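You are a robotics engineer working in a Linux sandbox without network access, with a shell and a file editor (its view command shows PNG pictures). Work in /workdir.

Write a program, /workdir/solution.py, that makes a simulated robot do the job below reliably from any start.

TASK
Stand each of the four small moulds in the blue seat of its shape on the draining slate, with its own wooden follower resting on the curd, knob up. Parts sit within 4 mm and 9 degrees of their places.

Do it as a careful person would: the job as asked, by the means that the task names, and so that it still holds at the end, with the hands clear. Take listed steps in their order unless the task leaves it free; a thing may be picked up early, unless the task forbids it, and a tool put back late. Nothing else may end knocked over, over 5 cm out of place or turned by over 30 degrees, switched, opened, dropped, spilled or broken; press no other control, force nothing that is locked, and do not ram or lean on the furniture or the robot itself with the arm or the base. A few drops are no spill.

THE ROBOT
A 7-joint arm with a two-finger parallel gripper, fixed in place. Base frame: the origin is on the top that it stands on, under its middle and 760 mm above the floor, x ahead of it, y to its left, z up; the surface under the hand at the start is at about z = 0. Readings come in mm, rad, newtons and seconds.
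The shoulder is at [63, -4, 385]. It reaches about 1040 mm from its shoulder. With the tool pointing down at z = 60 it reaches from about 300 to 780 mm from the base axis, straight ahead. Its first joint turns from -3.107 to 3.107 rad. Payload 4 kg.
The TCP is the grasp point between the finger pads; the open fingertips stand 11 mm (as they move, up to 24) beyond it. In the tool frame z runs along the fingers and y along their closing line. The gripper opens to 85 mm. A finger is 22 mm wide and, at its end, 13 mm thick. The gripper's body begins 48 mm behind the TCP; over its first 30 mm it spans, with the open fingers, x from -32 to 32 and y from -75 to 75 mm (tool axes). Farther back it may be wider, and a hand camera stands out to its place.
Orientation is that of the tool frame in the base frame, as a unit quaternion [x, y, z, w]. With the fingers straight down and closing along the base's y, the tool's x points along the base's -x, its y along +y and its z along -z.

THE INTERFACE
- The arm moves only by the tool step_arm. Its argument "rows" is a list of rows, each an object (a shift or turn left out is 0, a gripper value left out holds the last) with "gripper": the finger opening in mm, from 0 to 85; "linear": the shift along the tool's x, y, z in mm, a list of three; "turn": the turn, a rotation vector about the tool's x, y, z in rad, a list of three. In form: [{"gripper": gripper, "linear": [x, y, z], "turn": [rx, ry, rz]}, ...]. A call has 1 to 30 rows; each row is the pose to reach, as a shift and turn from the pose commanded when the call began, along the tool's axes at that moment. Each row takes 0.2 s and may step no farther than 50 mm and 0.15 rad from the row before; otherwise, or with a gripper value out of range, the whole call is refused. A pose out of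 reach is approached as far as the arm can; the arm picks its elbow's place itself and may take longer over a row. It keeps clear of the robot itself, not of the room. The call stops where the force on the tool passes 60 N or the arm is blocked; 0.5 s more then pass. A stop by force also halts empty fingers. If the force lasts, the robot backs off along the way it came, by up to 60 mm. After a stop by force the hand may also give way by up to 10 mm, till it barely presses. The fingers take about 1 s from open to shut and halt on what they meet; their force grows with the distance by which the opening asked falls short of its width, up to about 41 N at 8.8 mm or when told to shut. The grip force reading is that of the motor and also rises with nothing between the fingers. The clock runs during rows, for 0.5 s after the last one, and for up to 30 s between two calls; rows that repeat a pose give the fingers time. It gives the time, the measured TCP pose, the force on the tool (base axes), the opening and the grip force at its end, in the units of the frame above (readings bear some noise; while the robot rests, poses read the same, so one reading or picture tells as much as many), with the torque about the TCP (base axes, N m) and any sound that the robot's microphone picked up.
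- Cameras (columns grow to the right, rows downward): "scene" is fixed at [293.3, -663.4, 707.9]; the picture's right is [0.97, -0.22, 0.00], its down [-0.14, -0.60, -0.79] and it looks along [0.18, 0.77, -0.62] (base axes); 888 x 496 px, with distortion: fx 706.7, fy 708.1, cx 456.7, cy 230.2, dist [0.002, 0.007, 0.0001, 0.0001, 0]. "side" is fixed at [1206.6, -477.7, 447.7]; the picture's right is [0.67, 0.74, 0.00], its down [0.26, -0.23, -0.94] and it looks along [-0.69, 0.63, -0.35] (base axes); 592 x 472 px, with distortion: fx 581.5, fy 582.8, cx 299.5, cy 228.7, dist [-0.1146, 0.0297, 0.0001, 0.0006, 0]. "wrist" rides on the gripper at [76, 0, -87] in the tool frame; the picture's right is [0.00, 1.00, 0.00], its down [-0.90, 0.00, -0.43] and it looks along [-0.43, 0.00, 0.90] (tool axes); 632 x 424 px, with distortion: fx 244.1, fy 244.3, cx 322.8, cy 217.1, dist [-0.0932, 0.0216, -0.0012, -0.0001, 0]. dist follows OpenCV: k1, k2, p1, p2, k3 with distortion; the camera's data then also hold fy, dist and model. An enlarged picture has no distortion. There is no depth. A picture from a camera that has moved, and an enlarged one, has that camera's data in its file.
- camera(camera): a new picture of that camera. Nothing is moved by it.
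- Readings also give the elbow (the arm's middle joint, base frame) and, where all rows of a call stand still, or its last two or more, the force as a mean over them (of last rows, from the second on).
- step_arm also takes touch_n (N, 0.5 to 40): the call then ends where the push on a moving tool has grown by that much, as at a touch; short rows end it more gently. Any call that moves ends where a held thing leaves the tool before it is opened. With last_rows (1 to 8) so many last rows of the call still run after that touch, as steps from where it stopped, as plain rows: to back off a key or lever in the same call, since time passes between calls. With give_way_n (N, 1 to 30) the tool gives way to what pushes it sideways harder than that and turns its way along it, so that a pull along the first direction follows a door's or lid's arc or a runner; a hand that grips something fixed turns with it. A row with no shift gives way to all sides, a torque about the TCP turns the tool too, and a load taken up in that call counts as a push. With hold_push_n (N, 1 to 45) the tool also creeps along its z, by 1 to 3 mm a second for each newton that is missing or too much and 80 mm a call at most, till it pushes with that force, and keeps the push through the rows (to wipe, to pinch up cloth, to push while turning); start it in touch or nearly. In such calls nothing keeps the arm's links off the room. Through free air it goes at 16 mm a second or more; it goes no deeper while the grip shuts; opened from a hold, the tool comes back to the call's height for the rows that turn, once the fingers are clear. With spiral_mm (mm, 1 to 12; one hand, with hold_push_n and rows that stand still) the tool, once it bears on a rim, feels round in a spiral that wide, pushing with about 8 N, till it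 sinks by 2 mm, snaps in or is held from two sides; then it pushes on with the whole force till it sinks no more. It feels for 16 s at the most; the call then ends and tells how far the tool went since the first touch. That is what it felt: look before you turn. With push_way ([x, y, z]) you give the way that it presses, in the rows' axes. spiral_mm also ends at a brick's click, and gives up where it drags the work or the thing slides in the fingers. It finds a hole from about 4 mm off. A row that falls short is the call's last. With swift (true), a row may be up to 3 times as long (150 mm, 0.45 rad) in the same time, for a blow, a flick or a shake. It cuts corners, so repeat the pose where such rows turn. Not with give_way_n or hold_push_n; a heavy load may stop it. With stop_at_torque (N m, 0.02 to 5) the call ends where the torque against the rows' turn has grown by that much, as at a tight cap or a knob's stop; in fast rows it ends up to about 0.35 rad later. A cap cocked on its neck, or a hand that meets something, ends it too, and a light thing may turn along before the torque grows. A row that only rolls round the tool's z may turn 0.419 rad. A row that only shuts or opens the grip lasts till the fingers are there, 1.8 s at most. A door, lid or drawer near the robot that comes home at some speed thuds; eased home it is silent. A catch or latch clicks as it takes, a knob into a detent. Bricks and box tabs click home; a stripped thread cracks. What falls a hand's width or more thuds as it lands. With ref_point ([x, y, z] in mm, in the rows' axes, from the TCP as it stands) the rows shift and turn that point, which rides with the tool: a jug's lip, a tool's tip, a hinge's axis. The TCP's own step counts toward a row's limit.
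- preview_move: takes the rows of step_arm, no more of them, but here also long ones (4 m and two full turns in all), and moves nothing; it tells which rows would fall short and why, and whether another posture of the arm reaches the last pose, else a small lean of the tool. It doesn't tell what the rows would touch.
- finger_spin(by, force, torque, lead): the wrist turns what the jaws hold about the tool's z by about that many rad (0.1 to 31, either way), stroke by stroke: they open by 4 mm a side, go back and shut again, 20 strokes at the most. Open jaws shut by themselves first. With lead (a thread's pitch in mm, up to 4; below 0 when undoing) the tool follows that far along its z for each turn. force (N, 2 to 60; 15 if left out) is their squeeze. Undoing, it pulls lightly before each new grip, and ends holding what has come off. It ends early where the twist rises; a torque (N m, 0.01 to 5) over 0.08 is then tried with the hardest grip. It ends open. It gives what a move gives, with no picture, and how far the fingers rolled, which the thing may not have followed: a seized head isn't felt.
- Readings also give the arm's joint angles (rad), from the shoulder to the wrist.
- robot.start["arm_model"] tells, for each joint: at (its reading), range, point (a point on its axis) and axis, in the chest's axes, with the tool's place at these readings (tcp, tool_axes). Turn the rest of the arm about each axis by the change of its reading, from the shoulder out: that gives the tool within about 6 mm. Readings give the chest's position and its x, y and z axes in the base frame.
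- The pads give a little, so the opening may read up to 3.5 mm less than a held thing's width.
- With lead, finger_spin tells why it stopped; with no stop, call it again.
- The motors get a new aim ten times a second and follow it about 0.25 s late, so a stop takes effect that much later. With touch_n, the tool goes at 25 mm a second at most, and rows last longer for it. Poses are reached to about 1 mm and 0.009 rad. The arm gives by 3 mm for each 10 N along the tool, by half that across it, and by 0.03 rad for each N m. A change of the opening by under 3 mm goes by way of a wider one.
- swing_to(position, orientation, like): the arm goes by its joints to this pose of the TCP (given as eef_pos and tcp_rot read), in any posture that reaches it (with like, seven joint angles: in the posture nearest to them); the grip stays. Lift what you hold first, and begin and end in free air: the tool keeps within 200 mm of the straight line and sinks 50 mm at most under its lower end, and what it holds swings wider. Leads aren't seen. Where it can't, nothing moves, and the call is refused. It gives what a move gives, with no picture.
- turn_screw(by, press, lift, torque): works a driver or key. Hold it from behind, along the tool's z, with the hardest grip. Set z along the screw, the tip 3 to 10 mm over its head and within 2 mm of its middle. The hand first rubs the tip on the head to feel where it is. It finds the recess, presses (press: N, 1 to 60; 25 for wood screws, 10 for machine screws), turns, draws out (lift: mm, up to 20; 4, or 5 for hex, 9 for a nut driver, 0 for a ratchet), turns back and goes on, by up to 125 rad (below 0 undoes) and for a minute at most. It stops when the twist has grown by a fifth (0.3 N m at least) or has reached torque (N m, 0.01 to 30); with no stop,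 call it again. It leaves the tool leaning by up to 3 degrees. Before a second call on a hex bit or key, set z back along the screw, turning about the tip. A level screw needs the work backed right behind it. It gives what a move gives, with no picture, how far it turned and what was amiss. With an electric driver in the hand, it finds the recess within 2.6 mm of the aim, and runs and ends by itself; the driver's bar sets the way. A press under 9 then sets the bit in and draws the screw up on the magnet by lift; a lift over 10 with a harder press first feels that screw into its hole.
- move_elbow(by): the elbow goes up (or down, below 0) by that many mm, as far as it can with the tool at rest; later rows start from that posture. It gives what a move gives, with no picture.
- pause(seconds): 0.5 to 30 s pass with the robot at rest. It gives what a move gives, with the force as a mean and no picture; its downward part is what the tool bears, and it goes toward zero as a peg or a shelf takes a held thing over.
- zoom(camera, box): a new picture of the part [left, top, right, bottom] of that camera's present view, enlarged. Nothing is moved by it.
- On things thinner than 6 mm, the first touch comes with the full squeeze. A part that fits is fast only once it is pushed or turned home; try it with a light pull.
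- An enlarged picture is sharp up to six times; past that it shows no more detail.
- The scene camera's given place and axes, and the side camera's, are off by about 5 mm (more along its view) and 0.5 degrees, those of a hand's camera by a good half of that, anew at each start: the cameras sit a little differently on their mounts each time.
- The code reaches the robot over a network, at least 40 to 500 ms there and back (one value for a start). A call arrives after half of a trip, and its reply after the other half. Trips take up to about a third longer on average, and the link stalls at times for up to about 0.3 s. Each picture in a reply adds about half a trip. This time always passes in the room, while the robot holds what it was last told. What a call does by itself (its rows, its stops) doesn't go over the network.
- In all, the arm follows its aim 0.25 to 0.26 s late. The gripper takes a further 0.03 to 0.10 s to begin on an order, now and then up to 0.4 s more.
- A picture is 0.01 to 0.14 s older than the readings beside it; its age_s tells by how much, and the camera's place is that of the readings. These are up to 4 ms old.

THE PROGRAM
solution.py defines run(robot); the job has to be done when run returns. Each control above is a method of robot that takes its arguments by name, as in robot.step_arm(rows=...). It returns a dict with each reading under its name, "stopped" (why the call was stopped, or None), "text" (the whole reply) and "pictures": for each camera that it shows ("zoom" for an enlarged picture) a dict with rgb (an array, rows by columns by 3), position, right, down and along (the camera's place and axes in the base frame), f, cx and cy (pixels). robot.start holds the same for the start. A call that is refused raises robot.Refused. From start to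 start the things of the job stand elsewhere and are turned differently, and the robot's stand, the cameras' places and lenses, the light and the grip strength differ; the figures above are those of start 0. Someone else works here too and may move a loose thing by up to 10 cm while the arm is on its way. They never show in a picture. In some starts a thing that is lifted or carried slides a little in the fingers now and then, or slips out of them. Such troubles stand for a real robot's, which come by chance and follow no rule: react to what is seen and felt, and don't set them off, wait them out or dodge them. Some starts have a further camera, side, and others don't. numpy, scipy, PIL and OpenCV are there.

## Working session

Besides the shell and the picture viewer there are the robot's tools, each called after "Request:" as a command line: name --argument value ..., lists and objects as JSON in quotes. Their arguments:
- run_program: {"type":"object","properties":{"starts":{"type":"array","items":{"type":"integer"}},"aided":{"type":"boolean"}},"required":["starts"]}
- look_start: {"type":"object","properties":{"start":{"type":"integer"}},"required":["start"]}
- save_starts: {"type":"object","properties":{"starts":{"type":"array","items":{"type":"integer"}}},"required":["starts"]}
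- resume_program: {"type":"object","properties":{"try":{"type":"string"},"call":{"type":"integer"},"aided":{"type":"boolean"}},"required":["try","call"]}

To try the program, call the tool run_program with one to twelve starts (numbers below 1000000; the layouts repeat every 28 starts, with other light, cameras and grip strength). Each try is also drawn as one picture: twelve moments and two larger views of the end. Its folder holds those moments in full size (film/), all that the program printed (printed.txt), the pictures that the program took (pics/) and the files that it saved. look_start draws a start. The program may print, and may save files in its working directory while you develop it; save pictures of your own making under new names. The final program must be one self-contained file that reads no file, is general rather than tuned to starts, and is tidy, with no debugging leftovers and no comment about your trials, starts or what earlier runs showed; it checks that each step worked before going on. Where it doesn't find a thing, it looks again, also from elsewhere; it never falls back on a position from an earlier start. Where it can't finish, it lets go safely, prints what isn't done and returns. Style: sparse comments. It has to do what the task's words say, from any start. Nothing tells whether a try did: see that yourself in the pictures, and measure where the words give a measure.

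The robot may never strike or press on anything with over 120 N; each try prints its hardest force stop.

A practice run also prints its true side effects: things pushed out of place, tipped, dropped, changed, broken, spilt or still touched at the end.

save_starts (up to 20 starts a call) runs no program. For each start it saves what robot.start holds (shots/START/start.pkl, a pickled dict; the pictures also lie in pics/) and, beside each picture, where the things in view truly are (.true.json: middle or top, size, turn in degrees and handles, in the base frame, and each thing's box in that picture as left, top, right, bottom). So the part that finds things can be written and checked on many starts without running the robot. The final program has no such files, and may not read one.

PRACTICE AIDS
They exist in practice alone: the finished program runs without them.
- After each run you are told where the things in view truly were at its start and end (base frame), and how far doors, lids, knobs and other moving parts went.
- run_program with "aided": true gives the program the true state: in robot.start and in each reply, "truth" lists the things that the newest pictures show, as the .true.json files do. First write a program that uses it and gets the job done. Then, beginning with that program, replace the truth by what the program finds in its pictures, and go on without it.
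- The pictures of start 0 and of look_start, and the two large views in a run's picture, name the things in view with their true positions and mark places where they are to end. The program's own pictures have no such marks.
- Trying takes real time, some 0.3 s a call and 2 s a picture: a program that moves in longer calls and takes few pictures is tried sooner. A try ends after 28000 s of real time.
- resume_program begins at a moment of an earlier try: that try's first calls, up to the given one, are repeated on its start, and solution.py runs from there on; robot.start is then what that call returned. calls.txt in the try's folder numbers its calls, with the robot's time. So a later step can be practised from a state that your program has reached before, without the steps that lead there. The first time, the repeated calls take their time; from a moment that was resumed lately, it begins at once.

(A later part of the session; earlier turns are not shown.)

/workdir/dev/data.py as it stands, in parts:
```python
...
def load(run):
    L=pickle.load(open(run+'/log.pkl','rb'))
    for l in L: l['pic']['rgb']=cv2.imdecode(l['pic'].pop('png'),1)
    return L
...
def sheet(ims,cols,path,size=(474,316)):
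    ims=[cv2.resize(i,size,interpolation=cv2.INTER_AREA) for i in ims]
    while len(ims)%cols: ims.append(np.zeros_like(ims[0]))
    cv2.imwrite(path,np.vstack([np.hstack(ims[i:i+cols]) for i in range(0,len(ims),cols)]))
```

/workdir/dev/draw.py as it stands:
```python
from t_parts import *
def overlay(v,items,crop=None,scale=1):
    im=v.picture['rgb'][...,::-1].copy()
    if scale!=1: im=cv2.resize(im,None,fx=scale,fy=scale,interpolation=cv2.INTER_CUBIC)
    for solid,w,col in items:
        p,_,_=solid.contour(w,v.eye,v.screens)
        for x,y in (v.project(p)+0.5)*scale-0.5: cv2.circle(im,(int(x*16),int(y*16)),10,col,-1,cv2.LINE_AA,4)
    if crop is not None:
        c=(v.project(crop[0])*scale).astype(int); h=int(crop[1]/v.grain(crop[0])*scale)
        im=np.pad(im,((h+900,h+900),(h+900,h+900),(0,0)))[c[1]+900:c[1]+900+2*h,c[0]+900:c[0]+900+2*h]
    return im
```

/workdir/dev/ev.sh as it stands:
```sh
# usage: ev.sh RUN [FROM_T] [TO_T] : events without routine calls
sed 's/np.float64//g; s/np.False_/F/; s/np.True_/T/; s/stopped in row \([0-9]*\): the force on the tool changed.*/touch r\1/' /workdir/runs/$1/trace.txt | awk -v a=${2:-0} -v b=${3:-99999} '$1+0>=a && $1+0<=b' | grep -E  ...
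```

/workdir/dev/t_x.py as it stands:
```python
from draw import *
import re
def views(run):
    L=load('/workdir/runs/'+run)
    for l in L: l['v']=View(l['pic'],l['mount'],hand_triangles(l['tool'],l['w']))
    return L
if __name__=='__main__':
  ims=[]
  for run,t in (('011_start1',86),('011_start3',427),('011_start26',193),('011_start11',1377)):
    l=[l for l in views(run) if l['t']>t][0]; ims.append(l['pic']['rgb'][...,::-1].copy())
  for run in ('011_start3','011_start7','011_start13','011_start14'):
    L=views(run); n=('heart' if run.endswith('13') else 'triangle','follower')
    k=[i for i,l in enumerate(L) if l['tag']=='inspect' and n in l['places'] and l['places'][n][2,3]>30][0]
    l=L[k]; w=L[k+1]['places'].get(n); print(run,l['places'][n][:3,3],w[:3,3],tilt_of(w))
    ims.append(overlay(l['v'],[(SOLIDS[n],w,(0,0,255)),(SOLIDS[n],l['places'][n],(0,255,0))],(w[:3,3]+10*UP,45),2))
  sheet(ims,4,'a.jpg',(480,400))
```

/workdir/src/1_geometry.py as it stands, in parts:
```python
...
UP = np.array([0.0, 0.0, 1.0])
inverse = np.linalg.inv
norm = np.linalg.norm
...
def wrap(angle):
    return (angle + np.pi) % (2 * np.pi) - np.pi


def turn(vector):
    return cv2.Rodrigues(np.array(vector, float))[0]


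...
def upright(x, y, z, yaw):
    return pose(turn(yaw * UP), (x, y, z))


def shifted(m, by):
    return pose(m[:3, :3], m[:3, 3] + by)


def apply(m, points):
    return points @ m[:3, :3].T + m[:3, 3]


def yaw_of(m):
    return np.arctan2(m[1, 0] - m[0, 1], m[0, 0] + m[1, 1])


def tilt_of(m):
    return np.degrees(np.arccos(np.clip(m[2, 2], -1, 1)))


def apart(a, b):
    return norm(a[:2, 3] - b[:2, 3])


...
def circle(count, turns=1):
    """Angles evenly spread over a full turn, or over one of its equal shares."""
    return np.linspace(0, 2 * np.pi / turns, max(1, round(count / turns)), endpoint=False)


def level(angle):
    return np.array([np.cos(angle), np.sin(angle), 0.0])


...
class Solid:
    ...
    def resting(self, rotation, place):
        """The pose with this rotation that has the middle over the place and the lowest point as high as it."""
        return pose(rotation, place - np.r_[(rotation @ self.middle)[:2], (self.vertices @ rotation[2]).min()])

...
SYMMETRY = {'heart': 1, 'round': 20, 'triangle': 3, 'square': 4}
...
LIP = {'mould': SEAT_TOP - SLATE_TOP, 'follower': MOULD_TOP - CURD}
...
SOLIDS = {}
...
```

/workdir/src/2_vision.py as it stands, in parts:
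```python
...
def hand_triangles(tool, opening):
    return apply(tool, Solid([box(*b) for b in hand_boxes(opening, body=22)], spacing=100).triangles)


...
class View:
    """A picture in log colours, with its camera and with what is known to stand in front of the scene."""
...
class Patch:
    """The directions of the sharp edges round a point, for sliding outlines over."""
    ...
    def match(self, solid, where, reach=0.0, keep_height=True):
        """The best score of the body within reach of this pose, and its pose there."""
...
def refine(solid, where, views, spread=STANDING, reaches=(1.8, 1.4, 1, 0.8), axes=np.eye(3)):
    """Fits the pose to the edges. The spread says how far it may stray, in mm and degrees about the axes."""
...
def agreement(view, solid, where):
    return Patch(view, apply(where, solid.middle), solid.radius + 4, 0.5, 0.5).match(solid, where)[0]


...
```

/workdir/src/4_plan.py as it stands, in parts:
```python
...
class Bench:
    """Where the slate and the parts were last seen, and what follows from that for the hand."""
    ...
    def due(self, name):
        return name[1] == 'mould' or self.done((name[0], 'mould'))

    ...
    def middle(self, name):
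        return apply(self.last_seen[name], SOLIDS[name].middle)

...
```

```bash
cd /workdir && for n in 6 7 9 13 14 20; do grep -E " inspect >" runs/014_start$n/trace.txt | sed "s/^/$n /"; done > dev/insp.txt; echo "-- true seated:"; grep -E "true z (38|67).0 tilt [01]$" dev/insp.txt | grep -c True; grep -E "true z (38|67).0 tilt [01]$" dev/insp.txt | grep False; echo "-- not seated:"; grep -vE "true z (38|67).0 tilt [01]$" dev/insp.txt
```

```text
-- true seated:
116
-- not seated:
6  124.1 inspect > square-mould 1 False [0.29] miss [-1.5, -1.6, -0.4] tilt 2.5 | true z 47.0 tilt 0
6  133.3 inspect > square-mould 3 False [0.19, 0.18, 0.03] miss [-2.7, -2.4, -0.0] tilt 0.8 | true z 47.0 tilt 0
6  197.2 inspect > heart-mould 1 True [0.66] miss [0.3, -3.7, 3.0] tilt 1.7 | true z 45.0 tilt 13
6  221.8 inspect > triangle-mould 1 True [0.56] miss [-0.5, -2.4, 0.8] tilt 1.3 | true z 44.0 tilt 12
6  277.1 inspect > triangle-follower 1 True [0.5] miss [0.5, 0.9, 0.2] tilt 4.4 | true z 71.0 tilt 12
6  303.4 inspect > square-follower 1 True [0.47] miss [1.6, -0.5, 0.0] tilt 1.1 | true z 73.0 tilt 22
6  353.4 inspect > heart-follower 1 True [0.61] miss [-0.1, 0.3, -0.0] tilt 1.6 | true z 72.0 tilt 12
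6  360.2 inspect > heart-mould 2 True [0.53, 0.49] miss [3.1, -1.1, 0.5] tilt 0.3 | true z 44.0 tilt 12
6  360.2 inspect > heart-follower 2 False [0.3, 0.26] miss [-2.2, 2.3, -0.0] tilt 0.8 | true z 72.0 tilt 12
6  370.6 inspect > heart-follower 3 False [0.42, 0.23, 0.23] miss [1.6, 2.1, 0.0] tilt 1.2 | true z 72.0 tilt 12
6  370.6 inspect > triangle-mould 2 True [0.75, 0.54] miss [-1.4, -1.7, 1.4] tilt 0.7 | true z 44.0 tilt 12
6  370.6 inspect > triangle-follower 2 False [0.48, 0.32] miss [-0.8, -0.5, 0.1] tilt 1.9 | true z 71.0 tilt 12
6  409.6 inspect > triangle-follower 3 False [0.41, 0.03, 0.06] miss [-0.0, 2.2, 0.1] tilt 2.0 | true z 71.0 tilt 12
6  409.6 inspect > square-follower 2 False [0.22, 0.34] miss [2.0, -0.5, 0.0] tilt 2.6 | true z 73.0 tilt 22
6  448.3 inspect > square-follower 3 False [0.22, 0.1, -0.0] miss [1.4, 2.2, 0.0] tilt 1.0 | true z 73.0 tilt 22
6  494.7 inspect > triangle-follower 3 False [0.42, 0.11, 0.12] miss [-0.7, 1.6, 0.1] tilt 2.6 | true z 71.0 tilt 12
6  569.3 inspect > heart-follower 3 False [0.37, 0.24, 0.19] miss [0.1, 0.8, 0.1] tilt 1.3 | true z 73.0 tilt 15
6  618.5 inspect > triangle-follower 1 True [0.65] miss [0.5, 0.7, 0.1] tilt 2.7 | true z 72.0 tilt 12
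6  625.3 inspect > heart-mould 2 True [0.46, 0.46] miss [-1.1, -1.5, -0.9] tilt 1.8 | true z 46.0 tilt 15
6  625.3 inspect > triangle-mould 2 True [0.78, 0.53] miss [-1.2, -1.1, 0.9] tilt 1.0 | true z 44.0 tilt 12
6  625.3 inspect > triangle-follower 2 False [0.5, 0.24] miss [-0.5, 0.7, 0.2] tilt 3.1 | true z 72.0 tilt 12
6  636.4 inspect > triangle-follower 3 False [0.41, 0.05, 0.12] miss [-0.4, 1.7, 0.1] tilt 2.3 | true z 72.0 tilt 12
6  702.1 inspect > heart-mould 2 False [0.42, 0.37] miss [1.9, -2.6, -0.9] tilt 1.6 | true z 46.0 tilt 15
6  712.1 inspect > heart-mould 3 True [0.43, 0.4, 0.41] miss [3.2, -1.3, 0.2] tilt 1.5 | true z 46.0 tilt 15
7  169.2 inspect > triangle-mould 1 False [0.28] miss [1.8, 2.4, 1.2] tilt 0.6 | true z 43.0 tilt 16
7  178.7 inspect > triangle-mould 3 False [0.41, 0.39, 0.26] miss [1.8, 0.6, 0.4] tilt 0.6 | true z 43.0 tilt 16
7  374.5 inspect > triangle-follower 1 False [0.06] miss [1.1, -4.5, -0.1] tilt 1.6 | true z 82.0 tilt 0
7  383.3 inspect > triangle-follower 3 False [-0.08, 0.01, 0.09] miss [2.9, 1.0, 0.0] tilt 1.0 | true z 82.0 tilt 0
9  162.4 inspect > triangle-mould 1 True [0.75] miss [2.8, 1.5, 2.0] tilt 2.0 | true z 43.0 tilt 15
9  189.4 inspect > round-mould 1 True [0.6] miss [1.1, -0.0, 3.1] tilt 2.1 | true z 44.0 tilt 14
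9  253.4 inspect > heart-mould 1 True [0.7] miss [-0.6, -2.4, 2.4] tilt 1.7 | true z 45.0 tilt 13
9  329.2 inspect > triangle-follower 1 False [0.19] miss [-1.1, -3.2, -0.1] tilt 1.6 | true z 87.0 tilt 17
9  339.1 inspect > triangle-follower 3 False [0.1, 0.05, 0.08] miss [-2.5, 3.5, 0.1] tilt 2.4 | true z 87.0 tilt 17
9  397.9 inspect > triangle-follower 1 True [0.62] miss [-1.3, 0.7, -0.1] tilt 3.3 | true z 72.0 tilt 14
9  489.7 inspect > heart-follower 1 True [0.55] miss [0.0, 2.0, -0.0] tilt 1.4 | true z 72.0 tilt 12
9  506.7 inspect > heart-mould 2 True [0.66, 0.56] miss [1.4, 1.3, 0.3] tilt 1.0 | true z 44.0 tilt 12
9  506.7 inspect > heart-follower 2 False [0.47, 0.32] miss [-2.1, 0.5, -0.1] tilt 2.5 | true z 72.0 tilt 12
9  517.4 inspect > heart-follower 3 False [0.42, 0.23, 0.21] miss [3.4, 2.5, -0.0] tilt 1.1 | true z 72.0 tilt 12
9  517.4 inspect > triangle-mould 2 True [0.82, 0.59] miss [-0.6, -0.1, 1.3] tilt 1.4 | true z 43.0 tilt 14
9  517.4 inspect > triangle-follower 2 False [0.45, 0.34] miss [0.3, 0.9, 0.1] tilt 0.4 | true z 72.0 tilt 14
9  556.6 inspect > triangle-follower 3 False [0.37, 0.14, 0.13] miss [0.3, 2.2, 0.2] tilt 1.0 | true z 72.0 tilt 14
9  610.0 inspect > triangle-follower 3 False [0.51, 0.08, 0.18] miss [1.6, 3.5, 0.1] tilt 1.7 | true z 72.0 tilt 14
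9  689.9 inspect > heart-mould 3 True [0.52, 0.49, 0.49] miss [1.1, -0.4, -0.4] tilt 1.0 | true z 45.0 tilt 14
9  706.1 inspect > heart-follower 3 False [0.4, 0.18, 0.17] miss [3.5, 3.0, 0.1] tilt 1.7 | true z 72.0 tilt 14
9  788.6 inspect > triangle-mould 3 True [0.55, 0.35, 0.38] miss [0.0, -0.2, 0.5] tilt 0.5 | true z 43.0 tilt 13
9  804.6 inspect > triangle-follower 3 False [0.43, 0.07, 0.07] miss [0.2, 2.2, 0.1] tilt 1.8 | true z 72.0 tilt 13
9  860.0 inspect > heart-follower 3 False [0.58, 0.13, 0.19] miss [1.8, 3.9, 0.1] tilt 1.3 | true z 72.0 tilt 13
9  940.5 inspect > triangle-mould 3 False [0.16, 0.28, 0.02] miss [2.4, -2.7, -0.0] tilt 0.3 | true z 47.0 tilt 0
9  982.5 inspect > triangle-follower 3 False [0.05, 0.05, 0.08] miss [2.3, -2.9, 0.0] tilt 0.9 | true z 27.0 tilt 121
9 1037.5 inspect > triangle-mould 3 False [0.16, 0.27, 0.0] miss [2.5, -3.3, 0.2] tilt 0.7 | true z 47.0 tilt 0
9 1171.3 inspect > heart-mould 3 True [0.5, 0.46, 0.52] miss [2.5, 1.0, 0.3] tilt 1.6 | true z 44.0 tilt 12
9 1185.9 inspect > heart-follower 3 False [0.46, 0.19, 0.2] miss [2.3, 1.7, 0.1] tilt 1.5 | true z 72.0 tilt 12
9 1264.4 inspect > heart-mould 3 True [0.52, 0.51, 0.55] miss [2.3, 3.5, 1.1] tilt 1.5 | true z 44.0 tilt 12
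9 1280.0 inspect > heart-follower 3 False [0.47, 0.18, 0.18] miss [3.0, 2.4, 0.0] tilt 0.6 | true z 72.0 tilt 12
13  113.2 inspect > square-mould 1 True [0.5] miss [0.8, -2.0, 1.0] tilt 1.8 | true z 43.0 tilt 13
13  140.0 inspect > triangle-mould 1 False [0.27] miss [-3.3, 3.3, 2.3] tilt 0.5 | true z 47.0 tilt 0
13  150.9 inspect > triangle-mould 3 False [0.25, 0.18, 0.16] miss [-3.8, -2.3, -0.2] tilt 0.6 | true z 47.0 tilt 0
13  417.4 inspect > triangle-follower 1 False [0.09] miss [0.6, -2.8, -0.1] tilt 1.4 | true z 77.0 tilt 28
13  426.7 inspect > triangle-follower 3 False [0.06, 0.21, 0.15] miss [-2.2, -0.4, -0.0] tilt 2.0 | true z 77.0 tilt 28
13  507.5 inspect > square-follower 1 False [0.27] miss [2.5, 3.7, 0.1] tilt 3.2 | true z 88.0 tilt 12
13  517.8 inspect > square-follower 3 False [0.28, 0.07, -0.04] miss [-2.1, 2.8, 0.1] tilt 1.3 | true z 88.0 tilt 12
13  567.4 inspect > square-follower 1 True [0.58] miss [0.6, 0.4, 0.0] tilt 2.0 | true z 70.0 tilt 12
13  715.2 inspect > square-mould 2 False [0.39, 0.55] miss [3.5, -4.6, -1.7] tilt 1.5 | true z 43.0 tilt 12
13  728.4 inspect > square-mould 3 True [0.57, 0.55, 0.62] miss [0.6, 2.9, -0.3] tilt 0.9 | true z 43.0 tilt 12
13  728.4 inspect > square-follower 2 False [0.36, 0.04] miss [-2.1, 2.3, -0.0] tilt 1.1 | true z 70.0 tilt 12
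13  739.4 inspect > square-follower 3 False [0.52, 0.24, 0.27] miss [0.2, 3.2, -0.0] tilt 1.5 | true z 70.0 tilt 12
13  821.8 inspect > square-mould 3 True [0.44, 0.54, 0.6] miss [2.3, 1.4, 0.9] tilt 2.5 | true z 43.0 tilt 13
13  845.0 inspect > square-follower 3 False [0.55, 0.24, 0.27] miss [0.1, 2.9, -0.1] tilt 3.5 | true z 71.0 tilt 13
13 1165.5 inspect > square-follower 3 False [0.54, 0.22, 0.3] miss [0.3, 3.1, -0.1] tilt 3.3 | true z 71.0 tilt 13
13 1240.9 inspect > square-follower 1 True [0.57] miss [-0.1, -0.4, 0.0] tilt 3.3 | true z 71.0 tilt 14
13 1248.3 inspect > square-mould 2 True [0.35, 0.61] miss [3.1, 1.0, -0.5] tilt 0.4 | true z 43.0 tilt 14
13 1248.3 inspect > square-follower 2 False [0.19, 0.18] miss [-3.6, -0.7, -0.0] tilt 1.0 | true z 71.0 tilt 14
13 1261.3 inspect > square-follower 3 False [0.49, 0.15, 0.23] miss [-1.0, 3.2, 0.0] tilt 0.9 | true z 71.0 tilt 14
13 1342.1 inspect > square-mould 3 True [0.51, 0.48, 0.55] miss [0.8, 0.8, 0.4] tilt 1.4 | true z 43.0 tilt 12
13 1357.2 inspect > square-follower 3 False [0.57, 0.25, 0.28] miss [0.4, 3.7, 0.1] tilt 1.3 | true z 70.0 tilt 12
13 1411.2 inspect > square-follower 1 True [0.53] miss [2.0, 0.9, 0.1] tilt 0.7 | true z 71.0 tilt 13
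13 1418.4 inspect > square-mould 2 True [0.37, 0.64] miss [2.6, 1.1, 0.3] tilt 0.9 | true z 43.0 tilt 13
13 1418.4 inspect > square-follower 2 False [0.2, 0.21] miss [-4.4, -2.7, -0.1] tilt 0.9 | true z 71.0 tilt 13
13 1431.4 inspect > square-follower 3 False [0.53, 0.14, 0.22] miss [-0.6, 3.1, 0.0] tilt 1.5 | true z 71.0 tilt 13
13 1517.5 inspect > square-mould 3 True [0.53, 0.5, 0.58] miss [1.1, 3.7, 0.8] tilt 0.8 | true z 42.0 tilt 10
13 1531.2 inspect > square-follower 3 False [0.6, 0.21, 0.3] miss [-0.9, 3.9, -0.1] tilt 0.7 | true z 70.0 tilt 10
14  122.2 inspect > square-mould 1 False [0.55] miss [-2.6, 0.8, 4.5] tilt 0.3 | true z 42.0 tilt 11
14  130.7 inspect > square-mould 3 True [0.54, 0.53, 0.6] miss [2.8, -0.4, 1.3] tilt 1.1 | true z 42.0 tilt 11
14  153.6 inspect > triangle-mould 1 True [0.58] miss [-0.7, 1.3, 2.2] tilt 0.0 | true z 46.0 tilt 0
14  250.2 inspect > square-follower 1 False [0.3] miss [3.1, -0.6, 0.1] tilt 0.9 | true z 86.0 tilt 11
14  258.9 inspect > square-follower 3 False [-0.02, -0.01, -0.02] miss [2.6, 2.1, 0.0] tilt 1.5 | true z 86.0 tilt 11
14  314.2 inspect > square-follower 1 True [0.55] miss [2.2, -0.9, 0.1] tilt 0.8 | true z 70.0 tilt 11
14  399.1 inspect > triangle-follower 1 False [0.09] miss [2.2, -4.1, -0.0] tilt 0.8 | true z 82.0 tilt 0
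14  407.3 inspect > triangle-follower 3 False [0.02, 0.03, 0.17] miss [2.9, -0.6, 0.0] tilt 0.7 | true z 82.0 tilt 0
14  518.9 inspect > heart-follower 1 True [0.41] miss [0.8, 1.0, -0.0] tilt 1.0 | true z 77.0 tilt 27
14  524.7 inspect > heart-follower 2 False [0.14, 0.17] miss [0.2, 2.1, -0.0] tilt 1.7 | true z 77.0 tilt 27
14  533.5 inspect > heart-follower 3 False [0.07, 0.2, 0.07] miss [3.1, 2.5, -0.0] tilt 1.8 | true z 77.0 tilt 27
14  533.5 inspect > square-mould 2 True [0.46, 0.57] miss [-2.4, -0.2, 1.4] tilt 0.8 | true z 42.0 tilt 11
14  533.5 inspect > square-follower 2 False [0.33, 0.28] miss [0.7, -0.5, 0.0] tilt 1.0 | true z 70.0 tilt 11
14  572.1 inspect > square-follower 3 False [0.3, 0.26, 0.17] miss [3.0, 2.6, 0.0] tilt 1.5 | true z 70.0 tilt 11
20   81.6 inspect > square-mould 1 False [0.34] miss [-1.5, -2.1, 2.4] tilt 0.5 | true z 47.0 tilt 1
20   90.1 inspect > square-mould 3 False [0.36, 0.3, 0.3] miss [-2.8, -0.3, -0.3] tilt 0.4 | true z 47.0 tilt 1
20  154.8 inspect > triangle-mould 1 False [0.33] miss [1.3, 3.8, 2.4] tilt 0.7 | true z 47.0 tilt 0
20  163.5 inspect > triangle-mould 3 False [0.23, 0.14, 0.21] miss [-3.0, -0.7, 0.4] tilt 0.9 | true z 47.0 tilt 0
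20  270.5 inspect > round-mould 1 True [0.63] miss [0.4, 0.0, -0.8] tilt 2.4 | true z 44.0 tilt 14
20  316.7 inspect > square-follower 1 False [0.14] miss [2.8, -1.0, 0.0] tilt 0.4 | true z 82.0 tilt 0
20  325.1 inspect > square-follower 3 False [0.08, 0.13, 0.15] miss [2.5, -0.6, 0.0] tilt 0.2 | true z 82.0 tilt 0
```

```bash
cd /workdir && W=150 sh dev/ev.sh 014_start6 230 720 | grep -v "measure_home"
```

```text
 241.9 measure_hold > ([0.6, 0.3, -0.2], [0.0, -0.0, 0.1], '0.71', 'err [0.9, -1.2, 0.4] yaw -0.3 tilt 0.3/0 age 0')
 247.4 lower > 0.6
 251.1 inspect > round-mould 1 True [0.86] miss [0.6, 0.1, 1.1] tilt 0.8 | true z 38.0 tilt 0
 251.1 move < (('triangle', 'follower'), 'cost 1.4', [553.54, 0.06, 45.83, -0.43, 0.21, -0.0], [659.44, -0.21, 93.22, 0.49, 0.19, -0.01], 18.0, 'tilt 
 268.0 measure_hold > ([4.8, 1.2, -0.4], [-0.4, 17.1, 1.4], '0.52', 'err [1.9, 6.8, 2.0] yaw 0.1 tilt 15.9/1 age 0')
 273.5 lower > 17.0
 273.5 DROP askew ('triangle', 'follower') yaw 0.6 18 17.0
 277.1 inspect > triangle-follower 1 True [0.5] miss [0.5, 0.9, 0.2] tilt 4.4 | true z 71.0 tilt 12
 277.1 move < (('square', 'follower'), 'cost 1.5', [307.58, -0.03, 44.07, -0.13, 0.0, -0.0], [584.76, -0.25, 91.38, -0.01, 0.01, 0.0], 18.0, 'tilt 0>0
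 295.4 measure_hold > ([0.8, 0.1, -0.4], [0.2, -0.6, -0.2], '0.58', 'err [1.0, -0.8, 1.1] yaw -0.4 tilt 0.1/1 age 0')
 299.8 lower > 14.2
 299.8 DROP askew ('square', 'follower') shift 5.2 -6 14.2
 303.4 inspect > square-follower 1 True [0.47] miss [1.6, -0.5, 0.0] tilt 1.1 | true z 73.0 tilt 22
 303.4 move < (('round', 'follower'), 'cost 2.0', [474.89, 0.14, 46.46, 0.51, 0.4, -0.0], [732.26, -0.19, 94.19, 0.04, 0.39, -0.0], 18.0, 'tilt 0>1')
 320.9 measure_hold > ([1.3, 0.7, -0.6], [0.0, -0.0, -0.1], '0.55', 'err [1.3, -0.6, 1.4] yaw -0.8 tilt 0.6/1 age 0')
 324.6 lower > 0.7
 328.2 inspect > round-follower 1 True [0.72] miss [1.3, -0.4, -0.0] tilt 0.8 | true z 67.0 tilt 0
 328.2 move < (('heart', 'follower'), 'cost 3.3', [432.22, -0.06, 46.11, 0.83, 0.59, -0.0], [802.85, -0.17, 95.36, 0.07, 0.62, 0.02], 18.0, 'tilt 0>2'
 345.0 measure_hold > ([1.8, 0.2, -1.2], [0.1, -0.6, 2.4], '0.50', 'err [0.5, -0.2, 2.9] yaw -2.2 tilt 2.4/1 age 0')
 349.4 lower > 22.2
 349.4 DROP askew ('heart', 'follower') shift 5.1 -7 22.2
 353.4 inspect > heart-follower 1 True [0.61] miss [-0.1, 0.3, -0.0] tilt 1.6 | true z 72.0 tilt 12
 360.2 inspect > heart-mould 2 True [0.53, 0.49] miss [3.1, -1.1, 0.5] tilt 0.3 | true z 44.0 tilt 12
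 360.2 inspect > heart-follower 2 False [0.3, 0.26] miss [-2.2, 2.3, -0.0] tilt 0.8 | true z 72.0 tilt 12
 360.2 forget > (('heart', 'follower'), True)
 370.6 inspect > heart-follower 3 False [0.42, 0.23, 0.23] miss [1.6, 2.1, 0.0] tilt 1.2 | true z 72.0 tilt 12
 370.6 locate > (('heart', 'follower'), [861.0, -141.0, 16.0], '0.49', 'err [15.4, 4.9, -18.2] yaw 56.1 tilt 137.7/12 age 0', 'cpu 145')
 370.6 locate > (('heart', 'follower'), [861.0, -141.0, 51.0], '0.62', 'err [0.5, 0.9, 8.7] yaw -0.8 tilt 6.1/12 age 0', 'cpu 207')
 370.6 inspect > round-mould 2 True [0.84, 0.85] miss [-1.0, -0.5, 0.5] tilt 0.2 | true z 38.0 tilt 0
 370.6 inspect > round-follower 2 True [0.63, 0.63] miss [-0.8, -0.2, 0.0] tilt 0.3 | true z 67.0 tilt 0
 370.6 inspect > triangle-mould 2 True [0.75, 0.54] miss [-1.4, -1.7, 1.4] tilt 0.7 | true z 44.0 tilt 12
 370.6 inspect > triangle-follower 2 False [0.48, 0.32] miss [-0.8, -0.5, 0.1] tilt 1.9 | true z 71.0 tilt 12
 370.6 forget > (('triangle', 'follower'), True)
 409.6 inspect > triangle-follower 3 False [0.41, 0.03, 0.06] miss [-0.0, 2.2, 0.1] tilt 2.0 | true z 71.0 tilt 12
 409.6 locate > (('triangle', 'follower'), [707.0, -141.0, 16.0], '0.32', 'err [4.6, 9.2, -8.6] yaw -18.2 tilt 49.5/12 age 0', 'cpu 229')
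 409.6 locate > (('triangle', 'follower'), [707.0, -141.0, 51.0], '0.55', 'err [-3.1, 5.3, 2.2] yaw 7.7 tilt 10.6/12 age 0', 'cpu 256')
 409.6 inspect > square-mould 2 True [0.5, 0.68] miss [-0.9, -0.7, -0.2] tilt 0.1 | true z 38.0 tilt 0
 409.6 inspect > square-follower 2 False [0.22, 0.34] miss [2.0, -0.5, 0.0] tilt 2.6 | true z 73.0 tilt 22
 409.6 forget > (('square', 'follower'), True)
 448.3 inspect > square-follower 3 False [0.22, 0.1, -0.0] miss [1.4, 2.2, 0.0] tilt 1.0 | true z 73.0 tilt 22
 448.3 locate > (('square', 'follower'), [627.0, -142.0, 16.0], '0.22', 'err [-11.1, 6.6, -16.3] yaw -27.4 tilt 105.2/22 age 0', 'cpu 281')
 448.3 locate > (('square', 'follower'), [627.0, -142.0, 51.0], '0.66', 'err [0.3, -1.0, 0.1] yaw -0.7 tilt 21.9/22 age 0', 'cpu 308')
 448.3 move < (('triangle', 'follower'), 'cost 1.2', [666.43, -0.21, 98.37, 0.12, 0.04, -0.07], [658.63, -0.21, 93.85, -0.01, 0.21, -0.01], 18.0, 'til
 483.1 forget > (('triangle', 'follower'), True)
 483.1 move ! Setback('it is not where it was')
 494.7 inspect > triangle-follower 3 False [0.42, 0.11, 0.12] miss [-0.7, 1.6, 0.1] tilt 2.6 | true z 71.0 tilt 12
 494.7 locate > (('triangle', 'follower'), [698.0, -137.0, 16.0], '0.35', 'err [-12.3, -8.6, -18.8] yaw -10.4 tilt 132.7/12 age 0', 'cpu 332')
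 494.7 locate > (('triangle', 'follower'), [698.0, -137.0, 51.0], '0.55', 'err [-3.2, 5.2, 2.4] yaw 9.1 tilt 11.3/12 age 0', 'cpu 362')
 494.7 move < (('square', 'follower'), 'cost 1.7', [573.36, -0.25, 95.25, 0.2, 0.38, 0.0], [584.96, -0.25, 90.49, 0.22, 0.0, 0.0], 18.0, 'tilt 22>0')
 537.4 measure_hold > ([-0.1, 0.3, 0.4], [0.2, 1.2, -1.1], '0.58', 'err [0.8, -0.3, -0.0] yaw 0.3 tilt 1.5/0 age 0')
 541.1 lower > -0.2
 545.2 inspect > square-follower 1 True [0.64] miss [0.3, -0.2, 0.0] tilt 0.3 | true z 67.0 tilt 0
 545.2 move < (('heart', 'follower'), 'cost 3.2', [798.35, -0.17, 105.68, 0.09, 0.68, -0.07], [802.92, -0.18, 93.24, 0.16, 0.59, -0.0], 18.0, 'tilt 6>
 557.1    #241 step_arm 6  [847.7, -138.0, 120.1] F [0.3, -0.1, 0.6] w 5.1 0.1 j [0.1, 1.1, 0.5, 1.2, -1.2, 0.3, 1.0] stopped in row 4: the held thing
 557.1 forget > (('heart', 'follower'), True)
 558.4 move ! Setback('it slipped out of the fingers')
 569.3 inspect > heart-follower 3 False [0.37, 0.24, 0.19] miss [0.1, 0.8, 0.1] tilt 1.3 | true z 73.0 tilt 15
 569.3 locate > (('heart', 'follower'), [878.0, -140.0, 16.0], '0.63', 'err [8.8, 7.7, -21.6] yaw 98.4 tilt 146.4/15 age 0', 'cpu 420')
 569.3 locate > (('heart', 'follower'), [878.0, -140.0, 51.0], '0.62', 'err [9.5, 7.9, -21.9] yaw 97.7 tilt 144.5/15 age 0', 'cpu 505')
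 569.3 move < (('triangle', 'follower'), 'cost 1.7', [663.59, -0.21, 99.77, 0.41, 0.21, -0.03], [655.32, -0.22, 94.48, 0.25, 0.4, -0.01], 18.0, 'tilt 
 610.8 measure_hold > ([0.9, 0.9, -0.5], [-0.1, -0.1, 2.3], '0.52', 'err [-2.5, 6.2, 2.0] yaw 1.6 tilt 0.1/2 age 0')
 614.8 lower > 5.8
 618.5 inspect > triangle-follower 1 True [0.65] miss [0.5, 0.7, 0.1] tilt 2.7 | true z 72.0 tilt 12
 625.3 inspect > heart-mould 2 True [0.46, 0.46] miss [-1.1, -1.5, -0.9] tilt 1.8 | true z 46.0 tilt 15
 625.3 inspect > round-mould 2 True [0.84, 0.85] miss [-1.1, -0.4, 0.4] tilt 0.2 | true z 38.0 tilt 0
 625.3 inspect > round-follower 2 True [0.64, 0.63] miss [-0.9, -0.3, 0.0] tilt 0.4 | true z 67.0 tilt 0
 625.3 inspect > triangle-mould 2 True [0.78, 0.53] miss [-1.2, -1.1, 0.9] tilt 1.0 | true z 44.0 tilt 12
 625.3 inspect > triangle-follower 2 False [0.5, 0.24] miss [-0.5, 0.7, 0.2] tilt 3.1 | true z 72.0 tilt 12
 625.3 forget > (('triangle', 'follower'), True)
 636.4 inspect > triangle-follower 3 False [0.41, 0.05, 0.12] miss [-0.4, 1.7, 0.1] tilt 2.3 | true z 72.0 tilt 12
 636.4 locate > (('triangle', 'follower'), [707.0, -141.0, 16.0], '0.37', 'err [-9.9, -2.6, -22.8] yaw 56.2 tilt 134.4/12 age 0', 'cpu 538')
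 636.4 locate > (('triangle', 'follower'), [707.0, -141.0, 51.0], '0.55', 'err [-2.5, 4.4, 9.4] yaw 3.3 tilt 9.1/12 age 0', 'cpu 572')
 636.4 inspect > square-mould 2 True [0.62, 0.69] miss [-2.3, -2.2, -0.6] tilt 1.3 | true z 38.0 tilt 0
 636.4 inspect > square-follower 2 True [0.51, 0.62] miss [1.3, 0.3, 0.0] tilt 1.1 | true z 67.0 tilt 0
 636.4 move < (('triangle', 'follower'), 'cost 1.3', [665.49, -0.22, 106.54, -0.28, 0.06, 0.06], [659.2, -0.21, 93.32, -0.28, 0.21, -0.02], 18.0, 'til
 678.6 measure_hold > ([2.4, 0.5, 3.9], [-0.1, 8.5, 2.0], '0.49', 'err [0.5, 4.5, 4.7] yaw -4.4 tilt 8.8/6 age 0')
 682.8 lower > 16.1
 685.8 measure_hold > ([-5.5, 1.4, 1.9], [-0.4, -6.4, -2.4], '0.56', 'err [-3.7, 4.9, 1.8] yaw -1.7 tilt 6.4/10 age 0')
 691.8 lower > 0.8
 695.1 inspect > triangle-follower 1 True [0.63] miss [-0.6, -1.0, 0.1] tilt 2.1 | true z 67.0 tilt 0
 702.1 inspect > heart-mould 2 False [0.42, 0.37] miss [1.9, -2.6, -0.9] tilt 1.6 | true z 46.0 tilt 15
 702.1 forget > (('heart', 'mould'), True)
 712.1 inspect > heart-mould 3 True [0.43, 0.4, 0.41] miss [3.2, -1.3, 0.2] tilt 1.5 | true z 46.0 tilt 15
 712.1 inspect > round-mould 2 True [0.83, 0.85] miss [-1.0, -0.3, 0.8] tilt 0.1 | true z 38.0 tilt 0
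 712.1 inspect > round-follower 2 True [0.62, 0.6] miss [-0.8, -0.2, 0.0] tilt 0.4 | true z 67.0 tilt 0
 712.1 inspect > triangle-mould 2 True [0.85, 0.84] miss [-0.4, -0.8, 0.7] tilt 0.2 | true z 38.0 tilt 0
 712.1 inspect > triangle-follower 2 True [0.61, 0.62] miss [-1.0, -0.4, -0.0] tilt 0.6 | true z 67.0 tilt 0
 712.1 inspect > square-mould 2 True [0.63, 0.77] miss [-1.6, -1.3, -1.2] tilt 1.0 | true z 38.0 tilt 0
 712.1 inspect > square-follower 2 True [0.48, 0.55] miss [0.5, -0.2, 0.0] tilt 1.1 | true z 67.0 tilt 0
```

```bash
cd /workdir/dev && cat > t_seat.py <<'E'
from t_x import *
import glob
def bench_of(l):
    b=Bench(); b.slate=l['slate']; b.places=dict(l['places']); b.last_seen=dict(l['last']); b.open_side=l['side']; b.footprints=l['feet']; return b
def seat_cases(run):
    L=load('/workdir/runs/'+run); out=[]
    def add(ls,name):
        l=ls[-1]; b=bench_of(l); t=l['T'].get(' '.join(name)); tm=l['T'].get(name[0]+' mould')
        if not t or not b.due(name): return
        if name[1]=='follower' and (tm['tilt']>2 or tm['centre'][2]>39): return
        home=b.home(name)
        if norm(np.array(t['centre'][:2])-home[:2,3])>25: return
        out.append(dict(run=run,t=l['t'],name=name,ls=ls,home=home,true=t,ok=t['tilt']<3 and t['centre'][2]<(39.5 if name[1]=='mould' else 68.5),tag=l['tag']))
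    lo={}
    for i,l in enumerate(L):
        if l['tag']=='move':
            b=bench_of(l); name=min(b.places,key=lambda n:norm(b.middle(n)-l['args'][0])); add([l],name)
        if l['tag'] in('look_over','<dictcomp>'):
            b=bench_of(l); name=min((n for n in b.places if n[1]=='mould'),key=lambda n:norm(b.middle(n)+15*UP-l['args'][0]))
            if name in lo:
                ls=[lo.pop(name),l]; add(ls,name)
                if (name[0],'follower') in b.places: add(ls,(name[0],'follower'))
            else: lo[name]=l
        if l['tag']=='examine' and i>1 and L[i-1]['tag']==L[i-2]['tag']=='examine' and norm(L[i-2]['args'][0]-l['args'][0])==0 and sum(x['tag']=='examine' for x in L[:i+1])%3==0:
            b=bench_of(l)
            for name in b.last_seen:
                if name not in b.places and apart(b.home(name),upright(*l['args'][0],0))<30: add(L[i-2:i+1],name)
    return out
def case_views(c):
    vs=[]
    for l in c['ls']:
        sc=[apply(w,SOLIDS[n].triangles) for n,w in l['places'].items() if n!=c['name'] and apart(w,c['home'])<100]
        vs.append(View(l['pic'],l['mount'],np.concatenate([hand_triangles(l['tool'],l['w'])]+sc)))
    return vs
if __name__=='__main__':
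    C=[]
    for d in sorted(glob.glob('/workdir/runs/01[34]_start*')):
        cs=seat_cases(d.split('/')[-1])
        if '013' in d: cs=cs[:16]
        for c in cs:
            for l in c['ls']: 
                if 'rgb' in l['pic']: l['pic']['png']=cv2.imencode('.png',l['pic'].pop('rgb'))[1]
        C+=cs
    pickle.dump(C,open('seat.pkl','wb'))
    from collections import Counter
    print(sorted(Counter((c['name'][1],len(c['ls']),c['ok']) for c in C).items()))
E
python3 t_seat.py; ls -la seat.pkl
```

```text
[(('follower', 1, False), 6), (('follower', 1, True), 70), (('follower', 2, False), 2), (('follower', 2, True), 84), (('follower', 3, False), 6), (('follower', 3, True), 1), (('mould', 1, False), 14), (('mould', 1, True), 64), (('mould', 2, False), 11), (('mould', 2, True), 88), (('mould', 3, False), 17), (('mould', 3, True), 1)]
-rw-r--r-- 1 agent agent 143066662 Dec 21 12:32 seat.pkl
```

```bash
cd /workdir/dev && cat > t_seat2.py <<'E'
from t_seat import *
LEANING={'mould':(13,),'follower':(22,)}
def settle(views,name,home,dbg=False):
    solid,lip=SOLIDS[name],LIP[name[1]]
    foot=apply(home,solid.middle*(1,1,0))
    starts=[home,shifted(home,lip*UP)]+[solid.resting(turn(np.radians(t)*level(way))@home[:3,:3],foot) for way in circle(8) for t in LEANING[name[1]]]
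    patches=[Patch(v,apply(home,solid.middle),solid.radius+25,0.7,0.9) for v in views]
    fits=[]
    for k,w in enumerate(starts):
        reach=3 if k==0 else 9
        w=patches[0].match(solid,w,reach)[1]
        w=refine(solid,w,views,(10,10,3,3,3,10) if k==0 else (10,10,3,6,6,10),(3,2.2,1.6,1.2,0.9) if k else (1.8,1.4,1,0.8))
        fits.append((np.mean([agreement(v,solid,w) for v in views]),w))
    return fits
def at_home(name,home,w):
    miss=inverse(home)@w; k=SYMMETRY[name[0]]
    return abs(miss[2,3])<0.4*LIP[name[1]] and tilt_of(miss)<0.55*LIP[name[1]] and norm(miss[:2,3])<5.5 and abs(np.degrees(wrap(k*yaw_of(miss))/k))<10
def job(c):
    for l in c['ls']:
        if 'rgb' not in l['pic']: l['pic']['rgb']=cv2.imdecode(l['pic']['png'],1)
    vs=case_views(c); t0=time.process_time(); F=settle(vs,c['name'],c['home'])
    a=max([(s,w) for s,w in F if at_home(c['name'],c['home'],w)],key=first,default=(0,np.eye(4)))
    b=max([(s,w) for s,w in F if not at_home(c['name'],c['home'],w)],key=first,default=(0,np.eye(4)))
    for l in c['ls']: l['pic'].pop('rgb',None)
    return dict(run=c['run'],t=c['t'],name=c['name'],n=len(vs),ok=c['ok'],a=a,b=b,true=c['true'],home=c['home'],cpu=time.process_time()-t0)
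def show(r):
    m=inverse(r['home'])@r['b'][1]
    print(r['run'],'%.0f'%r['t'],'-'.join(r['name']),r['n'],'home %.2f other %.2f z %.1f tilt %.0f | true z %.0f tilt %d'%(r['a'][0],r['b'][0],m[2,3],tilt_of(m),r['true']['centre'][2],r['true']['tilt']))
if __name__=='__main__':
    import multiprocessing as mp
    cv2.setNumThreads(1)
    C=pickle.load(open('seat.pkl','rb'))
    with mp.Pool(2) as p: R=p.map(job,C,4)
    pickle.dump(R,open('seat_r.pkl','wb'))
    print('cpu',np.mean([r['cpu'] for r in R]))
    for kind in ('mould','follower'):
      for n in (1,2,3):
        P=[r for r in R if r['ok'] and r['name'][1]==kind and r['n']==n]; N=[r for r in R if not r['ok'] and r['name'][1]==kind and r['n']==n]
        print(kind,n,'pos home',np.percentile([r['a'][0] for r in P],[0,5,50]).round(2),'margin',np.percentile([r['a'][0]-r['b'][0] for r in P],[0,5,50]).round(2))
        for r in sorted(P,key=lambda r:r['a'][0]-r['b'][0])[:2]: print('   + ',end=''); show(r)
        for r in sorted(N,key=lambda r:r['b'][0]-r['a'][0])[:4]: print('   - ',end=''); show(r)
E
OMP_NUM_THREADS=1 OPENBLAS_NUM_THREADS=1 python3 t_seat2.py
```

```text
cpu 0.8879350904230771
mould 1 pos home [0.61 0.7  0.79] margin [-0.03  0.03  0.07]
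   + 013_start18 162 round-mould 1 home 0.61 other 0.64 z 4.1 tilt 2 | true z 38 tilt 0
   + 013_start10 118 square-mould 1 home 0.84 other 0.81 z 1.8 tilt 6 | true z 38 tilt 0
   - 014_start20 82 square-mould 1 home 0.34 other 0.43 z 6.7 tilt 12 | true z 47 tilt 1
   - 014_start13 140 triangle-mould 1 home 0.28 other 0.40 z 3.9 tilt 12 | true z 47 tilt 0
   - 014_start9 162 triangle-mould 1 home 0.74 other 0.86 z 7.8 tilt 15 | true z 43 tilt 15
   - 014_start14 154 triangle-mould 1 home 0.55 other 0.69 z 7.8 tilt 12 | true z 46 tilt 0
mould 2 pos home [0.62 0.7  0.81] margin [-0.01  0.04  0.09]
   + 013_start3 410 square-mould 2 home 0.64 other 0.64 z 2.2 tilt 7 | true z 38 tilt 0
   + 013_start1 298 round-mould 2 home 0.78 other 0.75 z 2.7 tilt 8 | true z 38 tilt 0
   - 014_start9 507 triangle-mould 2 home 0.70 other 0.84 z 8.0 tilt 14 | true z 43 tilt 14
   - 014_start6 625 triangle-mould 2 home 0.66 other 0.81 z 6.2 tilt 12 | true z 44 tilt 12
   - 014_start6 360 triangle-mould 2 home 0.65 other 0.80 z 6.6 tilt 12 | true z 44 tilt 12
   - 014_start6 625 heart-mould 2 home 0.46 other 0.66 z 7.3 tilt 14 | true z 46 tilt 15
mould 3 pos home [0.76 0.76 0.76] margin [0.16 0.16 0.16]
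   + 014_start14 371 round-mould 3 home 0.76 other 0.59 z 2.7 tilt 8 | true z 38 tilt 0
   - 014_start7 179 triangle-mould 3 home 0.35 other 0.37 z 6.4 tilt 13 | true z 43 tilt 16
   - 014_start20 90 square-mould 3 home 0.31 other 0.34 z 6.2 tilt 11 | true z 47 tilt 1
   - 014_start13 151 triangle-mould 3 home 0.17 other 0.27 z 6.0 tilt 12 | true z 47 tilt 0
   - 014_start13 1518 square-mould 3 home 0.52 other 0.68 z 5.2 tilt 11 | true z 42 tilt 10
follower 1 pos home [0.48 0.51 0.64] margin [-0.19 -0.15 -0.04]
   + 013_start17 318 square-follower 1 home 0.53 other 0.72 z 16.2 tilt 5 | true z 67 tilt 0
   + 013_start15 277 heart-follower 1 home 0.59 other 0.75 z 13.4 tilt 4 | true z 67 tilt 0
   - 014_start14 519 heart-follower 1 home 0.41 other 0.53 z 10.3 tilt 23 | true z 77 tilt 27
   - 014_start6 303 square-follower 1 home 0.46 other 0.64 z 7.7 tilt 21 | true z 73 tilt 22
   - 014_start14 399 triangle-follower 1 home 0.08 other 0.41 z 7.3 tilt 24 | true z 82 tilt 0
   - 014_start13 417 triangle-follower 1 home 0.30 other 0.67 z 10.9 tilt 27 | true z 77 tilt 28
follower 2 pos home [0.35 0.47 0.61] margin [-0.24 -0.1   0.04]
   + 014_start14 693 square-follower 2 home 0.42 other 0.66 z 14.3 tilt 1 | true z 67 tilt 0
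   + 014_start6 625 square-follower 2 home 0.39 other 0.60 z 14.5 tilt 4 | true z 67 tilt 0
   - 014_start6 360 square-follower 2 home 0.33 other 0.67 z 6.8 tilt 21 | true z 73 tilt 22
   - 014_start14 525 heart-follower 2 home 0.11 other 0.70 z 10.9 tilt 28 | true z 77 tilt 27
follower 3 pos home [0.43 0.43 0.43] margin [-0.04 -0.04 -0.04]
   + 013_start18 257 round-follower 3 home 0.43 other 0.48 z 13.9 tilt 4 | true z 67 tilt 0
   - 014_start20 325 square-follower 3 home 0.13 other 0.35 z 11.8 tilt 24 | true z 82 tilt 0
   - 014_start14 407 triangle-follower 3 home 0.13 other 0.38 z 11.8 tilt 20 | true z 82 tilt 0
   - 014_start14 534 heart-follower 3 home 0.12 other 0.47 z 11.1 tilt 23 | true z 77 tilt 27
   - 014_start13 427 triangle-follower 3 home 0.13 other 0.50 z 10.4 tilt 26 | true z 77 tilt 28
```

```bash
cd /workdir/dev && python3 - <<'E'
s=open('t_seat2.py').read()
s=s.replace("starts=[home,shifted(home,lip*UP)]+","starts=[home]+")
s=s.replace("if not at_home(c['name'],c['home'],w)],","if tilt_of(w)>0.8*LIP[c['name'][1]]],")
s=s.replace("fits.append((np.mean([agreement(v,solid,w) for v in views]),w))","fits.append((np.mean([p.match(solid,w,1.1)[0] for p in fine]),w))")
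s=s.replace("    fits=[]\n","    fits=[]; fine=[Patch(v,apply(home,solid.middle),solid.radius+25,0.5,0.5) for v in views]\n")
s=s.replace("[:2]: print('   + '","[:3]+sorted(P,key=lambda r:r['a'][0])[:1]: print('   + '")
s=s.replace("sorted(N,key=lambda r:r['b'][0]-r['a'][0])[:4]","sorted([r for r in N if r['a'][0]>0.33],key=lambda r:r['b'][0]-r['a'][0])[:4]")
open('t_seat2.py','w').write(s)
E
OMP_NUM_THREADS=1 OPENBLAS_NUM_THREADS=1 python3 t_seat2.py
```

```text
cpu 0.7658396805467029
mould 1 pos home [0.72 0.76 0.84] margin [0.01 0.04 0.08]
   + 013_start18 162 round-mould 1 home 0.72 other 0.71 z 6.6 tilt 8 | true z 38 tilt 0
   + 013_start16 138 triangle-mould 1 home 0.84 other 0.81 z 3.5 tilt 8 | true z 38 tilt 0
   + 013_start26 160 round-mould 1 home 0.90 other 0.86 z 2.8 tilt 8 | true z 38 tilt 0
   + 013_start18 162 round-mould 1 home 0.72 other 0.71 z 6.6 tilt 8 | true z 38 tilt 0
   - 014_start9 162 triangle-mould 1 home 0.81 other 0.91 z 7.8 tilt 15 | true z 43 tilt 15
   - 014_start13 140 triangle-mould 1 home 0.34 other 0.46 z 3.9 tilt 12 | true z 47 tilt 0
   - 014_start20 82 square-mould 1 home 0.38 other 0.50 z 6.7 tilt 12 | true z 47 tilt 1
   - 014_start14 154 triangle-mould 1 home 0.64 other 0.77 z 7.8 tilt 12 | true z 46 tilt 0
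mould 2 pos home [0.68 0.79 0.87] margin [0.01 0.03 0.08]
   + 013_start1 298 round-mould 2 home 0.83 other 0.83 z 2.7 tilt 8 | true z 38 tilt 0
   + 014_start20 423 round-mould 2 home 0.82 other 0.80 z 2.3 tilt 8 | true z 38 tilt 0
   + 013_start19 289 triangle-mould 2 home 0.87 other 0.84 z 3.2 tilt 8 | true z 38 tilt 0
   + 014_start14 525 heart-mould 2 home 0.68 other 0.53 z 3.4 tilt 11 | true z 38 tilt 0
   - 014_start6 625 triangle-mould 2 home 0.73 other 0.83 z 6.2 tilt 12 | true z 44 tilt 12
   - 014_start6 360 triangle-mould 2 home 0.70 other 0.82 z 6.6 tilt 12 | true z 44 tilt 12
   - 014_start9 507 triangle-mould 2 home 0.74 other 0.87 z 8.0 tilt 14 | true z 43 tilt 14
   - 014_start9 507 heart-mould 2 home 0.75 other 0.90 z 7.7 tilt 12 | true z 44 tilt 12
mould 3 pos home [0.81 0.81 0.81] margin [0.13 0.13 0.13]
   + 014_start14 371 round-mould 3 home 0.81 other 0.68 z 2.7 tilt 8 | true z 38 tilt 0
   + 014_start14 371 round-mould 3 home 0.81 other 0.68 z 2.7 tilt 8 | true z 38 tilt 0
   - 014_start20 90 square-mould 3 home 0.36 other 0.39 z 7.2 tilt 11 | true z 47 tilt 1
   - 014_start7 179 triangle-mould 3 home 0.39 other 0.42 z 6.4 tilt 13 | true z 43 tilt 16
   - 014_start13 1518 square-mould 3 home 0.62 other 0.79 z 5.2 tilt 11 | true z 42 tilt 10
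   - 014_start13 822 square-mould 3 home 0.61 other 0.79 z 5.5 tilt 13 | true z 43 tilt 13
follower 1 pos home [0.58 0.62 0.74] margin [-0.07 -0.06  0.04]
   + 013_start18 883 heart-follower 1 home 0.58 other 0.65 z 10.6 tilt 17 | true z 67 tilt 0
   + 013_start10 285 heart-follower 1 home 0.60 other 0.67 z 18.4 tilt 21 | true z 67 tilt 0
   + 013_start18 210 square-follower 1 home 0.65 other 0.71 z 8.3 tilt 14 | true z 67 tilt 0
   + 013_start18 883 heart-follower 1 home 0.58 other 0.65 z 10.6 tilt 17 | true z 67 tilt 0
   - 014_start6 303 square-follower 1 home 0.52 other 0.69 z 7.7 tilt 21 | true z 73 tilt 22
   - 014_start14 519 heart-follower 1 home 0.48 other 0.66 z 10.3 tilt 23 | true z 77 tilt 27
   - 014_start13 417 triangle-follower 1 home 0.40 other 0.73 z 10.9 tilt 27 | true z 77 tilt 28
follower 2 pos home [0.4  0.52 0.73] margin [-0.17 -0.07  0.08]
   + 014_start6 625 square-follower 2 home 0.45 other 0.63 z 13.0 tilt 20 | true z 67 tilt 0
   + 014_start14 693 square-follower 2 home 0.49 other 0.66 z 12.2 tilt 19 | true z 67 tilt 0
   + 014_start20 423 square-follower 2 home 0.52 other 0.63 z 12.5 tilt 18 | true z 67 tilt 0
   + 013_start3 410 square-follower 2 home 0.40 other 0.47 z 12.3 tilt 20 | true z 67 tilt 0
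   - 014_start6 360 square-follower 2 home 0.37 other 0.69 z 6.8 tilt 21 | true z 73 tilt 22
follower 3 pos home [0.59 0.59 0.59] margin [0.01 0.01 0.01]
   + 013_start18 257 round-follower 3 home 0.59 other 0.58 z 9.0 tilt 18 | true z 67 tilt 0
   + 013_start18 257 round-follower 3 home 0.59 other 0.58 z 9.0 tilt 18 | true z 67 tilt 0
```

```bash
cd /workdir/dev && cat > t_seat3.py <<'E'
from t_seat2 import *
C=pickle.load(open('seat.pkl','rb')); R=pickle.load(open('seat_r.pkl','rb'))
want=[('013_start18',883),('013_start10',285),('014_start6',303),('014_start14',519),('014_start6',625),('014_start14',693),('013_start3',410),('014_start6',360)]
ims=[]
for run,t in want:
    for c,r in zip(C,R):
        if c['run']==run and abs(c['t']-t)<1 and c['name'][1]=='follower' and (len(c['ls'])==1 or c['name'][0]=='square'):
            for l in c['ls']: l['pic']['rgb']=cv2.imdecode(l['pic']['png'],1)
            for v in case_views(c):
                S=SOLIDS[c['name']]
                ims.append(overlay(v,[(S,r['a'][1],(0,255,0)),(S,r['b'][1],(0,0,255))],(c['home'][:3,3]+15*UP,45),2))
sheet(ims,4,'a.jpg',(400,400))
E
python3 t_seat3.py
```

```text
(no output)
```

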